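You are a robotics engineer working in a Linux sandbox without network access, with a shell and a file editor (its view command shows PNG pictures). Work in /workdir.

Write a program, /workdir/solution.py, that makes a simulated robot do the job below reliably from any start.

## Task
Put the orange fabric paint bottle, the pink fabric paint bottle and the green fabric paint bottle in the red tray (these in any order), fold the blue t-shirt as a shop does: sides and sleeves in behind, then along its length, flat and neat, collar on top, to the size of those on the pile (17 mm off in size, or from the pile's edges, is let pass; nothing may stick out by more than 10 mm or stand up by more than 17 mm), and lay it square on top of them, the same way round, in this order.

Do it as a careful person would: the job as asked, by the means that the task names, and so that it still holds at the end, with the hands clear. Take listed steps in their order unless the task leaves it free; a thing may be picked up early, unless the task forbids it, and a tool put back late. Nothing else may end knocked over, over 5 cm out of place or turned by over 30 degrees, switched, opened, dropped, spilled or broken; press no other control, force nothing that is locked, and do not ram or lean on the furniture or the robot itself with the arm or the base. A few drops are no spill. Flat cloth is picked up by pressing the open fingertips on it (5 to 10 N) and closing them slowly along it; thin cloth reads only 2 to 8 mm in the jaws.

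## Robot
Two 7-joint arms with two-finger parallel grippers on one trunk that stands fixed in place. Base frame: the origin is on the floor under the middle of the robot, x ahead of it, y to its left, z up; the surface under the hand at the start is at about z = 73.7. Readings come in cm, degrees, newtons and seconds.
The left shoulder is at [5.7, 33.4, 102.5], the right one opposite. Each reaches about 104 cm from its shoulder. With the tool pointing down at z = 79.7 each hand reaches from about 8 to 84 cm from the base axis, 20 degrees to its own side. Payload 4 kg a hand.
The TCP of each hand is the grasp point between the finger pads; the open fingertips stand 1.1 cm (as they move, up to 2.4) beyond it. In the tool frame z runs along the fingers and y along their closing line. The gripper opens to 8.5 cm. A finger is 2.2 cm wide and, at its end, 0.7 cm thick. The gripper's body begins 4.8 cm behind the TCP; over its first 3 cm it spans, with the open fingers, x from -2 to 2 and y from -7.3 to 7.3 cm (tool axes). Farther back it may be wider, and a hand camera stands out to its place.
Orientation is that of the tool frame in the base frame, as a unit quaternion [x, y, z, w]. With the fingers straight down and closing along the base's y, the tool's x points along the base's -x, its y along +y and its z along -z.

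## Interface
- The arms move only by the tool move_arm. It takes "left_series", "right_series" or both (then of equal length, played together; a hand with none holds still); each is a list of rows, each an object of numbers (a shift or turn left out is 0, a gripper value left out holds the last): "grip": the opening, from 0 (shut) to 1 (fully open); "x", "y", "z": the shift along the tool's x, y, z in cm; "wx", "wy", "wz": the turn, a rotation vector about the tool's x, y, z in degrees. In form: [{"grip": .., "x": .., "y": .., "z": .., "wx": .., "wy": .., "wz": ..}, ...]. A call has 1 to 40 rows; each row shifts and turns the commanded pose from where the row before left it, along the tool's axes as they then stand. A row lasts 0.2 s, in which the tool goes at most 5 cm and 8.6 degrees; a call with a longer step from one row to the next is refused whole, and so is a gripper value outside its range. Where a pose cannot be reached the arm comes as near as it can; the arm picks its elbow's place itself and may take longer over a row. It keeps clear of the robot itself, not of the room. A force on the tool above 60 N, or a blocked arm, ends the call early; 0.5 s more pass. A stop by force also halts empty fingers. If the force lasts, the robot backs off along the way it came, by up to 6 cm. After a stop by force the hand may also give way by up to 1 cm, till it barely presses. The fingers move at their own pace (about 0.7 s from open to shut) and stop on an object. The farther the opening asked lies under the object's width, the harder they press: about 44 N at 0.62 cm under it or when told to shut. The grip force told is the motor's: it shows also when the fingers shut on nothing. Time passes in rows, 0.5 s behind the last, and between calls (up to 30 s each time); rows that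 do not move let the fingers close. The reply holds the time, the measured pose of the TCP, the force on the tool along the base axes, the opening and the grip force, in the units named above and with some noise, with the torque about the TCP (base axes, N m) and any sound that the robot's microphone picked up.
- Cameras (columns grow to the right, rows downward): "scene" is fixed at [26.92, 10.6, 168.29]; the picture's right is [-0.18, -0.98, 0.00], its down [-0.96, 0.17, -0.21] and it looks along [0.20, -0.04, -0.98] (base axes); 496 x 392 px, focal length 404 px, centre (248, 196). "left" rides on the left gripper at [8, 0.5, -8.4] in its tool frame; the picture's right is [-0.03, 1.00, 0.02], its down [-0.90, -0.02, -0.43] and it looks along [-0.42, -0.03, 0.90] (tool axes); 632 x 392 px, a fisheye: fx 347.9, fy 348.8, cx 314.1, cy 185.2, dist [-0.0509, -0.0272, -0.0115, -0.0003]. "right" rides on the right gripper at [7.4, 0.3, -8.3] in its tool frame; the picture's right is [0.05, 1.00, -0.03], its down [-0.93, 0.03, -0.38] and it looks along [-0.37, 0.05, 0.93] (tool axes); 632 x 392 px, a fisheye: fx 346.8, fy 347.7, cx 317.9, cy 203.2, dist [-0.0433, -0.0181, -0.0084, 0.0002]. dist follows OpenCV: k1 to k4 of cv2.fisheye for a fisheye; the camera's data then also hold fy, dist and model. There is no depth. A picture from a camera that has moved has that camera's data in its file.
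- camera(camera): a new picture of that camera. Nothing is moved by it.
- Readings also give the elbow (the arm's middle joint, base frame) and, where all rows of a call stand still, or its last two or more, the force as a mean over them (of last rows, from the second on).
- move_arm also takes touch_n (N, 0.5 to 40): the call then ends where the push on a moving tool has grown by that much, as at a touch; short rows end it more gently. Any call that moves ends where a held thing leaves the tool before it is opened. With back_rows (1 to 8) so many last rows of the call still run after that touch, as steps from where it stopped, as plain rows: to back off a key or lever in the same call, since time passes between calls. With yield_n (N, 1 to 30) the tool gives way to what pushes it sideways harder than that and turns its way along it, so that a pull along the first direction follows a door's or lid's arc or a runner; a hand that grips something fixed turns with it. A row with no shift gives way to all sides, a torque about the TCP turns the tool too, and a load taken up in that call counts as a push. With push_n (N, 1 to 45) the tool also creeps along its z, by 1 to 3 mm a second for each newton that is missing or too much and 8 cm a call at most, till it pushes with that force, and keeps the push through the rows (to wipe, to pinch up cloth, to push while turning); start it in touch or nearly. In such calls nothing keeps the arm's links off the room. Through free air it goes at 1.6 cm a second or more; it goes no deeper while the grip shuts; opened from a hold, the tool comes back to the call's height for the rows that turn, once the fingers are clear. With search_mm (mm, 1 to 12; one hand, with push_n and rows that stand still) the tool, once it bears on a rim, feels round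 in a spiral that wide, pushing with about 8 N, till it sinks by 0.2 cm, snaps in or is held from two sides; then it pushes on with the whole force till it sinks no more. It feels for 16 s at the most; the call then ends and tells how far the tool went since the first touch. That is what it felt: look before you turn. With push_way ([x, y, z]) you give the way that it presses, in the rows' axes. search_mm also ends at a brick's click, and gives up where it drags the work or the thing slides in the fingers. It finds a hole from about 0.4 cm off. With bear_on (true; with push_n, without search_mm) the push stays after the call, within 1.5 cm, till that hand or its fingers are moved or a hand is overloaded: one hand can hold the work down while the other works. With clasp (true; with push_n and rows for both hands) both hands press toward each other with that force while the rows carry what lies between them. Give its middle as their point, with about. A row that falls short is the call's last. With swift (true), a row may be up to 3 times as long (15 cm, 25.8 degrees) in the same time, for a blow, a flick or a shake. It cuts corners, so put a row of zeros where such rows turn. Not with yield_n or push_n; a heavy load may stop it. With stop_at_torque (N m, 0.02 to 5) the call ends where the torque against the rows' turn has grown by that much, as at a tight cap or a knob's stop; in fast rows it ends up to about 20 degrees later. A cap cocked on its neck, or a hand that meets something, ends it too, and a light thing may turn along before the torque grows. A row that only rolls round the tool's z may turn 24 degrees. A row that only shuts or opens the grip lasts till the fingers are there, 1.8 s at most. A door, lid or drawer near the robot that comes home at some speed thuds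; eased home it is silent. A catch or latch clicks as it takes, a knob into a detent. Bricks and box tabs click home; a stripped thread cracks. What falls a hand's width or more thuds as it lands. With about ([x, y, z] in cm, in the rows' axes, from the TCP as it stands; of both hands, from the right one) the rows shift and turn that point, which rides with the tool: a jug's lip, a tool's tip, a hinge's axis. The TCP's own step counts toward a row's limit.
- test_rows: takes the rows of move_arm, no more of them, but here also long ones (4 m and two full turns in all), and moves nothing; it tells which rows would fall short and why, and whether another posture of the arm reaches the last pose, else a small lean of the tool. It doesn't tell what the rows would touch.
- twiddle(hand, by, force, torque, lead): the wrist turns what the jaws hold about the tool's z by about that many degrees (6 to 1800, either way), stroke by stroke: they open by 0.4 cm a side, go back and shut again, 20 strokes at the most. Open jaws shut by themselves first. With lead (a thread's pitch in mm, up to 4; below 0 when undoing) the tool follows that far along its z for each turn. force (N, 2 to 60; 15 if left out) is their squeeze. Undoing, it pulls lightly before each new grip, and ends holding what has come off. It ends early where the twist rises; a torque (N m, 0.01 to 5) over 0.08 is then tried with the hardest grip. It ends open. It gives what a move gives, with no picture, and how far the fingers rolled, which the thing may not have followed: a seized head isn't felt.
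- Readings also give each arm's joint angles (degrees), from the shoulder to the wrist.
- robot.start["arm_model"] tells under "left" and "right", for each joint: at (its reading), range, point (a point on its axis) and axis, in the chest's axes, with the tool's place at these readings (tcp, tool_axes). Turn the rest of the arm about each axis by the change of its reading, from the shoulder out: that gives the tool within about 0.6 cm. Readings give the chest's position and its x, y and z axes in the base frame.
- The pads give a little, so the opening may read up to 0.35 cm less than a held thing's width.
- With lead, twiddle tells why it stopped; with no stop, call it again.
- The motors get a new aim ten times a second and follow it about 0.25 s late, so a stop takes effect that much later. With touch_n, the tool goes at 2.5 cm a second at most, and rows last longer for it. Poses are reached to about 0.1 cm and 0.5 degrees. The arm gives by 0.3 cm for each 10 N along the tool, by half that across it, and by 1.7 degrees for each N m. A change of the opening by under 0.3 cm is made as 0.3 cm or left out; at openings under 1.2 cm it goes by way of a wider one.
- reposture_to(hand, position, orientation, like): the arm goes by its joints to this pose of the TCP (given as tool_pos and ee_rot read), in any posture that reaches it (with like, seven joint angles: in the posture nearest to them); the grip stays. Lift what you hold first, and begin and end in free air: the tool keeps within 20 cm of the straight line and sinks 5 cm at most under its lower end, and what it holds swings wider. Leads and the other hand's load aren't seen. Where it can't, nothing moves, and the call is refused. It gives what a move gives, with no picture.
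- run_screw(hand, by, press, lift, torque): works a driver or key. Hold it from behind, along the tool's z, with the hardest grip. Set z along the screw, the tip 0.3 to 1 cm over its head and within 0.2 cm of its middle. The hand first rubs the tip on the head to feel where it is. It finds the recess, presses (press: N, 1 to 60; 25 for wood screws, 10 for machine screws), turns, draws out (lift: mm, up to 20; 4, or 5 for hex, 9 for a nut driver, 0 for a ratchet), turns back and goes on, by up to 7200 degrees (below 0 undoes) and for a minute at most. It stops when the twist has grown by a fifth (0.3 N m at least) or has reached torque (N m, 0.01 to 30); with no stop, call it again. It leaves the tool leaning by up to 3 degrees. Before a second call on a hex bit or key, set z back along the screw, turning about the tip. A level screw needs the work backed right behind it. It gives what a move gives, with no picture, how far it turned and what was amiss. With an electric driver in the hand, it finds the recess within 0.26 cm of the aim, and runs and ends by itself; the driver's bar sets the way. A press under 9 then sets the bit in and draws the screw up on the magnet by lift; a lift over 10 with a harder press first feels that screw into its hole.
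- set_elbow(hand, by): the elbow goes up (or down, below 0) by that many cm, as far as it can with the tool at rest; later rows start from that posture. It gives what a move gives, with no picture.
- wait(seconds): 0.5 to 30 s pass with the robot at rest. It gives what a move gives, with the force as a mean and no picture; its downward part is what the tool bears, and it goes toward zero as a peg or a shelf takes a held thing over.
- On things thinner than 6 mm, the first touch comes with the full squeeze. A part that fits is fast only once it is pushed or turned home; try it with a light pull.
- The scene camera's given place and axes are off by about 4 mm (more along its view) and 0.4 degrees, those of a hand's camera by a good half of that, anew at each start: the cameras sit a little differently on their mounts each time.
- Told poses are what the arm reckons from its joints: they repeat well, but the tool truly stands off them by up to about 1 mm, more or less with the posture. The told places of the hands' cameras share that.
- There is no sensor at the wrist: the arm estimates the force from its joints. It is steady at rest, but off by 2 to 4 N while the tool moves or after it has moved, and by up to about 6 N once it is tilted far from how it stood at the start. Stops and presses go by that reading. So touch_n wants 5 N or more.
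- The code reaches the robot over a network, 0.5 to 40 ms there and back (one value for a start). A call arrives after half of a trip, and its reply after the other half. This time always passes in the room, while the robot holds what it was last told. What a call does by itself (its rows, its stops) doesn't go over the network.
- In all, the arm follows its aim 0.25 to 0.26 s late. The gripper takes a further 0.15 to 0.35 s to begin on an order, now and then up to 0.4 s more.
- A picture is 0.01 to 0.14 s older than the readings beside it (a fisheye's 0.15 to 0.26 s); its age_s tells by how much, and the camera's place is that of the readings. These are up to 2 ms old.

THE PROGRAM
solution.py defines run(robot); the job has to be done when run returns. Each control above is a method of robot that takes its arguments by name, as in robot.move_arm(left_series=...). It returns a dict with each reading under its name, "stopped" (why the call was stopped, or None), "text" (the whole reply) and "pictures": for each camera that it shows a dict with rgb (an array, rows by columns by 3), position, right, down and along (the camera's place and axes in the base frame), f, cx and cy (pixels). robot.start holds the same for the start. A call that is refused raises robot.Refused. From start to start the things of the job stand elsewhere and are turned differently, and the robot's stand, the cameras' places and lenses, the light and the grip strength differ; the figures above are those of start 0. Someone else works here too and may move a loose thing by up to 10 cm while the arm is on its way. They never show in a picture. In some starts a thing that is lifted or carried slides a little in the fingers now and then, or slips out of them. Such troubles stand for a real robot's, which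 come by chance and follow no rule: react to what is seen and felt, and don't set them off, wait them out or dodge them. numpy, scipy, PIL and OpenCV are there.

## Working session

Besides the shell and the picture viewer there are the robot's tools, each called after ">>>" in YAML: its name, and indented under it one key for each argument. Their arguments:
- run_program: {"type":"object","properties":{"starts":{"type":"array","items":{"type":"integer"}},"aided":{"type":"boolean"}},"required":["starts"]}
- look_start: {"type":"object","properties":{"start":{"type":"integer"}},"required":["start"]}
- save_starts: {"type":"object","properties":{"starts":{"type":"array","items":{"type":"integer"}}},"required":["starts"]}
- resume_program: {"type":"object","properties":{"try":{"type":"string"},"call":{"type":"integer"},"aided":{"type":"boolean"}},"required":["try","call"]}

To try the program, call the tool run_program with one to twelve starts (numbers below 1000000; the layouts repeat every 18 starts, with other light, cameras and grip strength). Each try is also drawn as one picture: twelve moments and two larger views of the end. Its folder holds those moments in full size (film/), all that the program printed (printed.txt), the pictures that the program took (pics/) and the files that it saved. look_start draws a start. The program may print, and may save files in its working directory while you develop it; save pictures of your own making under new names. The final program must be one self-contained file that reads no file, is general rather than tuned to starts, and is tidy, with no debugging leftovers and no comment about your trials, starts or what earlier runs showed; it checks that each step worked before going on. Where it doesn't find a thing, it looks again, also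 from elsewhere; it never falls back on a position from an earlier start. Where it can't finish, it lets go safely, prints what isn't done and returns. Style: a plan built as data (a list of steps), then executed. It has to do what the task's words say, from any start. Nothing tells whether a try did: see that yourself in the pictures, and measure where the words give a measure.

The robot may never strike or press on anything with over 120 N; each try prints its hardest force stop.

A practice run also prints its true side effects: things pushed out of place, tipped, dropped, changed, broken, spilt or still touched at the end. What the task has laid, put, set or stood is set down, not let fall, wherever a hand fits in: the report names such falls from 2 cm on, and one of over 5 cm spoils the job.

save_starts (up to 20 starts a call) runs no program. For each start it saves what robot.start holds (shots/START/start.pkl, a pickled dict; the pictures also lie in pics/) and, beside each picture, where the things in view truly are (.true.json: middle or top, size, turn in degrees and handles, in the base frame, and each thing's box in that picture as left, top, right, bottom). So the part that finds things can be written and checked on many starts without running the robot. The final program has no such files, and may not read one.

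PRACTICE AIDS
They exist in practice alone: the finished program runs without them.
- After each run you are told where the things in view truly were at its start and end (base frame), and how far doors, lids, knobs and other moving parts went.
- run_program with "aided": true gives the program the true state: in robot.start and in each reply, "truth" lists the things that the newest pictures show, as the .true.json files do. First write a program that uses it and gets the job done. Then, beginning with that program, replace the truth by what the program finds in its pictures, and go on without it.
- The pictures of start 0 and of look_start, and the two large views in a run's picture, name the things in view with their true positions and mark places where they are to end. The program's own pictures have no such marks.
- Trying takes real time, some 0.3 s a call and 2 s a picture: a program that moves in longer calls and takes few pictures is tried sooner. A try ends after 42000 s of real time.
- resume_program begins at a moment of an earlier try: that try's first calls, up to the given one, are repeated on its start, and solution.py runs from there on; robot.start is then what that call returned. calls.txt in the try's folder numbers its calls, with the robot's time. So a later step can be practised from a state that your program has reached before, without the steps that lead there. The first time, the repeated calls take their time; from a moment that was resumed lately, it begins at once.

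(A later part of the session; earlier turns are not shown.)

View /workdir/v/b.png

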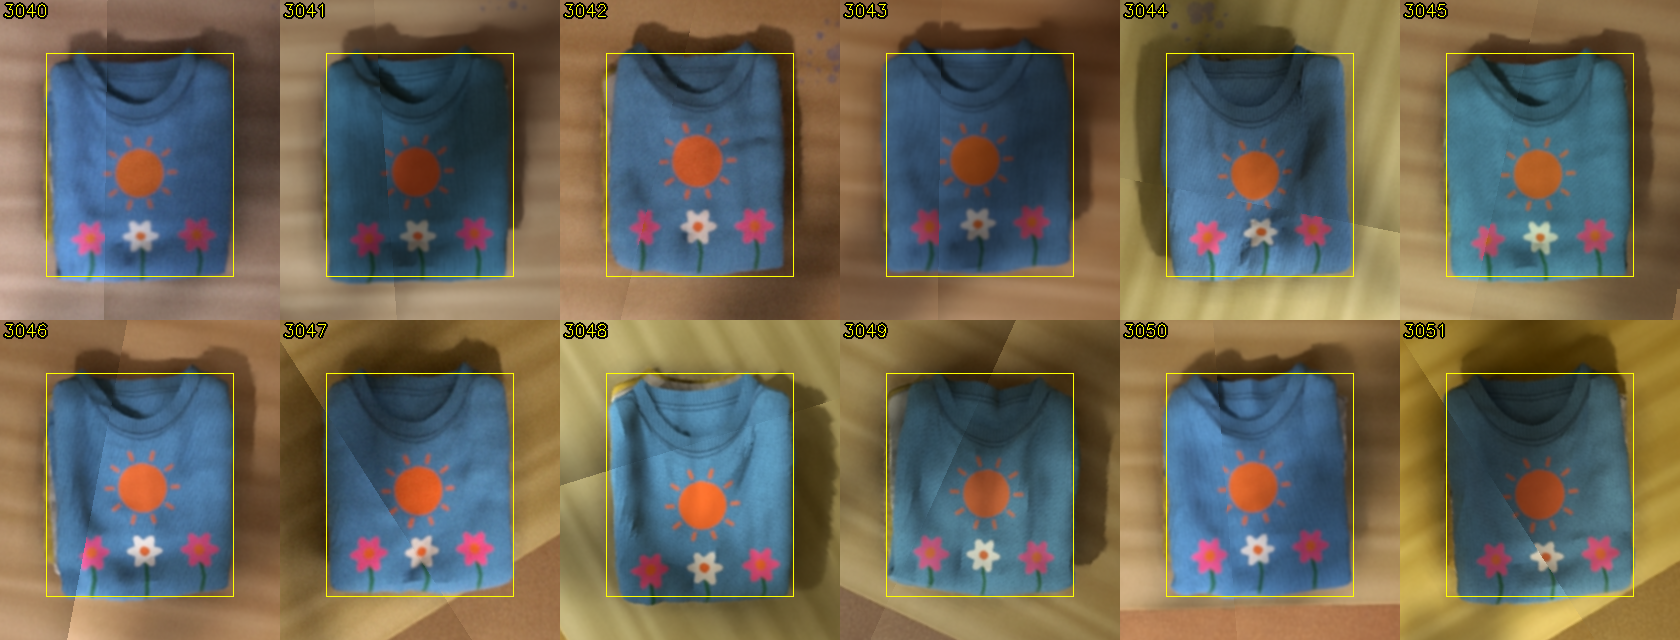

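```bash
cd /workdir && cmp solution.py p_034/solution_final_v3.py && echo same && wc -l solution.py && ls runs | tail -15 && ls runs/041_start3051 && sed -n 1,70p runs/041_start3051/calls.txt | cut -c1-220
```

```text
same
1163 solution.py
039_start3037
039_start3038
039_start3039
041_start3040
041_start3041
041_start3042
041_start3043
041_start3044
041_start3045
041_start3046
041_start3047
041_start3048
041_start3049
041_start3050
041_start3051
calls.txt
film
film.png
pics
printed.txt
solution.py
1 11.0 s reposture_to
2 14.4 s reposture_to
3 15.3 s move_arm
4 15.4 s camera
5 17.5 s move_arm
6 17.6 s camera
7 20.1 s move_arm
8 22.5 s move_arm
9 26.0 s move_arm
10 27.4 s move_arm
11 30.6 s reposture_to
12 30.6 s camera
13 35.2 s reposture_to
14 36.1 s move_arm
15 36.1 s camera
16 37.7 s move_arm
17 37.7 s camera
18 41.1 s move_arm
19 41.1 s camera
20 42.6 s move_arm
21 46.3 s move_arm
22 47.4 s move_arm
23 48.6 s move_arm
24 49.9 s move_arm
25 51.0 s move_arm
26 51.9 s move_arm
27 55.1 s move_arm
28 58.8 s move_arm
29 60.4 s move_arm
30 61.7 s move_arm
31 67.0 s reposture_to
32 68.3 s move_arm
33 68.3 s camera
34 70.0 s move_arm
35 70.1 s camera
36 73.1 s reposture_to
37 74.1 s move_arm
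38 74.1 s camera
39 75.7 s move_arm
40 75.7 s camera
41 79.8 s move_arm
42 79.9 s camera
43 80.9 s move_arm
44 84.5 s move_arm
45 85.7 s move_arm
46 86.9 s move_arm
47 88.1 s move_arm
48 89.3 s move_arm
49 90.4 s move_arm
50 93.5 s move_arm
51 97.3 s move_arm
52 98.8 s move_arm
53 100.2 s move_arm
54 105.8 s reposture_to
55 107.4 s move_arm
56 107.4 s camera
57 109.1 s move_arm
58 109.1 s camera
59 112.3 s reposture_to
60 113.2 s move_arm
61 113.3 s camera
62 114.8 s move_arm
63 114.9 s camera
64 118.0 s reposture_to
65 118.9 s move_arm
66 118.9 s camera
67 120.1 s move_arm
68 120.1 s camera
69 123.0 s move_arm
70 123.0 s camera
```

```bash
cd /workdir && grep -n "open(\|np.load\|pickle\|imread\|imwrite\|truth\|start [0-9]" solution.py | head; ls runs/041_start3051/pics; cat runs/041_start3051/printed.txt
```

```text
000_left.json
000_left.png
000_right.json
000_right.png
000_scene.json
000_scene.png
005_right.json
005_right.png
008_right.json
008_right.png
015_left.json
015_left.png
019_left.json
019_left.png
021_left.json
021_left.png
024_left.json
024_left.png
042_left.json
042_left.png
044_left.json
044_left.png
048_left.json
048_left.png
050_left.json
050_left.png
053_left.json
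053_left.png
071_left.json
071_left.png
073_left.json
073_left.png
077_left.json
077_left.png
079_left.json
079_left.png
083_left.json
083_left.png
085_left.json
085_left.png
087_left.json
087_left.png
104_left.json
104_left.png
106_left.json
106_left.png
109_left.json
109_left.png
112_left.json
112_left.png
117_right.json
117_right.png
119_right.json
119_right.png
122_right.json
122_right.png
124_right.json
124_right.png
128_right.json
128_right.png
132_right.json
132_right.png
136_right.json
136_right.png
138_right.json
138_right.png
145_right.json
145_right.png
147_right.json
147_right.png
150_right.json
150_right.png
153_right.json
153_right.png
162_right.json
162_right.png
165_right.json
165_right.png
177_right.json
177_right.png
180_right.json
180_right.png
182_right.json
182_right.png
192_right.json
192_right.png
195_right.json
195_right.png
206_right.json
206_right.png
209_right.json
209_right.png
212_right.json
212_right.png
221_right.json
221_right.png
223_right.json
223_right.png
234_right.json
234_right.png
236_right.json
236_right.png
240_right.json
240_right.png
242_right.json
242_right.png
245_right.json
245_right.png
247_right.json
247_right.png
259_right.json
259_right.png
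261_right.json
261_right.png
273_right.json
273_right.png
275_right.json
275_right.png
```

View /workdir/runs/041_start3051/film.png

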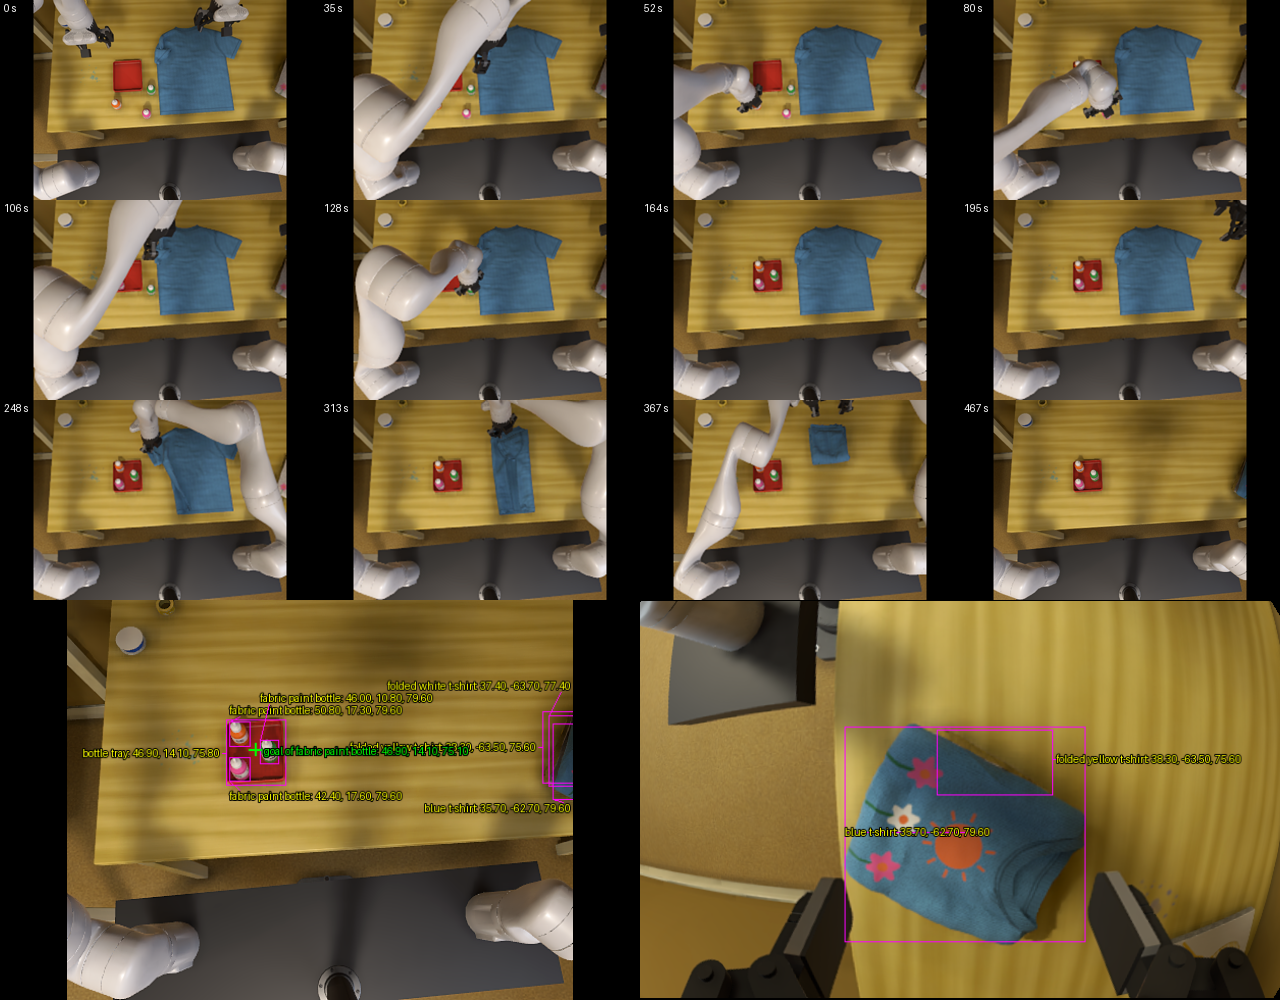

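```bash
cd /workdir && sed -n 70,100p runs/041_start3051/calls.txt; grep -n "^def \|^class \|^    def " solution.py | head -100; python3 - <<'E'
from PIL import Image
d='runs/041_start3051/pics/'
n=['000_scene','015_left','077_left','079_left','083_left','085_left']
W=Image.new('RGB',(632*3,392*2))
for i,k in enumerate(n):
    W.paste(Image.open(d+k+'.png'),((i%3)*632,(i//3)*392))
W.save('/tmp/m3051.png')
E
```

```text
70 123.0 s camera
71 124.5 s move_arm
72 128.2 s move_arm
73 129.3 s move_arm
74 130.6 s move_arm
75 131.8 s move_arm
76 132.9 s move_arm
77 134.5 s move_arm
78 137.4 s move_arm
79 141.2 s move_arm
80 142.7 s move_arm
81 144.2 s move_arm
82 147.2 s reposture_to
83 148.5 s move_arm
84 148.5 s camera
85 150.1 s move_arm
86 150.1 s camera
87 153.4 s reposture_to
88 154.3 s move_arm
89 154.3 s camera
90 155.5 s move_arm
91 155.5 s camera
92 159.0 s reposture_to
93 162.4 s reposture_to
94 164.4 s move_arm
95 164.4 s camera
96 166.3 s move_arm
97 166.4 s camera
98 168.9 s reposture_to
99 169.8 s move_arm
100 169.9 s camera
45:class Trouble(Exception):
51:def unit(vector):
55:def heading(way):
59:def toward(angle):
63:def across(way):
67:def shares(count):
72:class Frame:
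75:    def __init__(self, origin=(0, 0), yaw=0.0):
79:    def way(self, u, v):
82:    def point(self, u, v):
85:    def local(self, points):
88:    def mirror(self, point):
94:def pose_of(place, z, yaw, lean=(0, 0)):
98:def turn_of(pose):
103:def tcp_of(pose):
107:def moved(pose, shift=(0, 0), up=0.0):
111:def drawn_back(opening):
116:def corner_drop(pose, opening):
122:def stretch(hand, pose):
127:def reachable(hand, pose, way=None, spare=1.5):
140:def easy_yaw(hand, place):
145:def closing_yaw(way, near):
152:class View:
155:    def __init__(self, picture, pose, opening, offset):
171:    def project(self, points):
182:class Map:
185:    def __init__(self, views, frame, us, vs, z, cell=0.1):
207:    def nearest(self, hues):
211:    def area(self, mask):
214:    def within(self, radius, place):
217:    def disc(self, width):
221:    def cleaned(self, mask, width):
225:    def grown(self, mask, by):
228:    def share(self, mask, width):
233:    def coloured(self, colour, width=0.5):
236:    def patches(self, mask, least):
242:    def largest(self, colour, least):
247:    def rim(self, mask):
254:def outside_cut(points):
261:def find_shirt(views, table, scale=None):
270:    def placed(guess):
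274:    def misfit(guess, soft):
288:def find_flap(views, table, shirt, scale):
313:def find_cloth(views, frame, z):
320:def cuff_of(cloth, shirt, side):
329:def strip_of(cloth, frame):
342:def box_round(points, rank):
350:def find_tray(views, table):
363:def find_bottles(views, table, colour, near=(52, 12), within=32):
385:def find_fallen(views, table, colour, near=(52, 12), within=36):
402:def find_print(views, z, near=(52, -50), within=40):
421:def find_pile(views, z, near):
442:class Arms:
445:    def __init__(self, robot):
452:    def measured(self, hand):
461:    def opening(self, hand):
464:    def view(self, hand):
468:    def rows(self, hand, steps):
481:    def divided(self, steps, pace):
496:    def play(self, paths, grip=None, pace=4.5, **options):
524:    def follow(self, hand, wanted, cut_short, push):
536:    def go(self, hand, *poses, **options):
539:    def rise(self, hands, z, **options):
546:    def settle(self, hand, pose):
561:def distance_to_path(point, path):
566:def room_round(path, others, enough):
571:def way_round(start, end, others):
583:def roomiest_yaw(place, others, near):
585:    def room(yaw):
593:class Job:
596:    def __init__(self, robot):
605:    def scan(self, hand, place, height, apart=0, yaw=-90):
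618:    def search(self, what, find, hand, place, height, apart=0, yaw=-90):
627:    def park(self, hand):
631:    def see_shirt(self, scale=None):
639:    def see_cloth(self, frame, middle, level, height=30, apart=8):
645:    def see_pile(self):
655:    def see_laid(self):
664:    def feel_table(self):
679:    def calibrate(self):
693:    def see_tray(self, wide):
703:    def see_fallen(self, views, colour):
711:    def in_tray(self, place, margin=1.0):
714:    def short_of_tray(self, end, way):
720:    def free_slot(self, others):
726:    def stow(self, *colours):
745:    def fetch(self, colour, places, others):
758:    def hover(self, colour, place, others):
773:    def take_bottle(self, grasp, opening=5.8):
787:    def carry_bottle(self, goal, yaw, others):
804:    def leave_bottle(self):
810:    def stand_up(self, fallen, others):
839:    def pinch(self, bites, opening):
862:    def swing(self, ends, count, rise=0.65):
875:    def let_go(self, hands, away, opening=2.2, up=0.0):
883:    def stroke(self, start, way, z, yaw):
898:    def brush(self, tip, out, depth):
911:    def smooth(self):
931:    def crease(self, side, slack):
936:    def fold_side(self, side):
```

View /tmp/m3051.png

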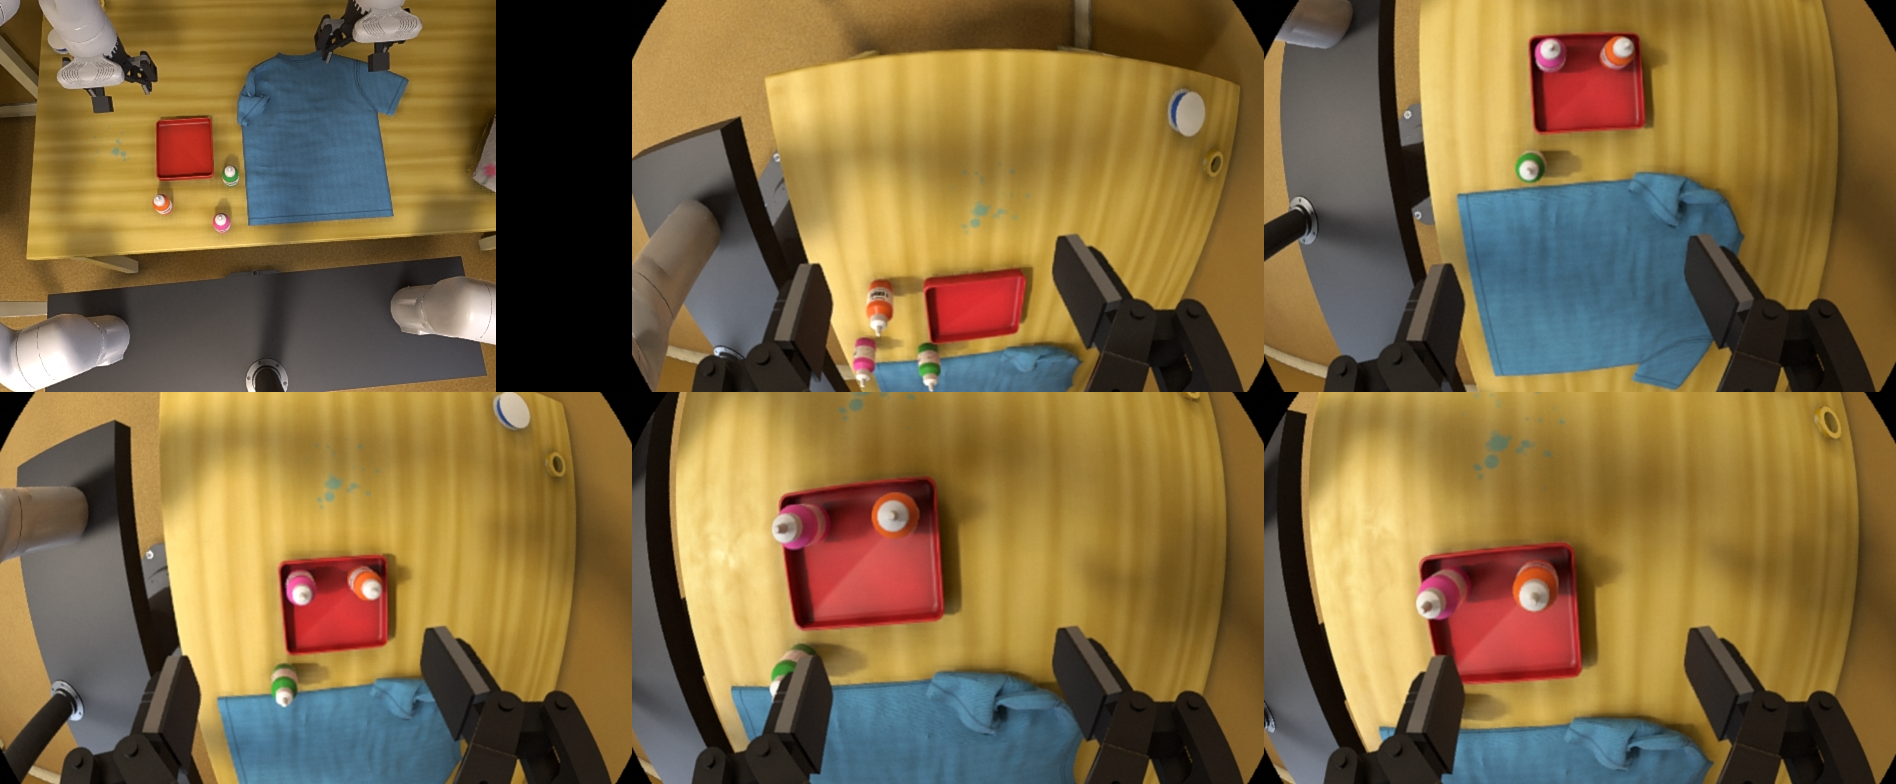

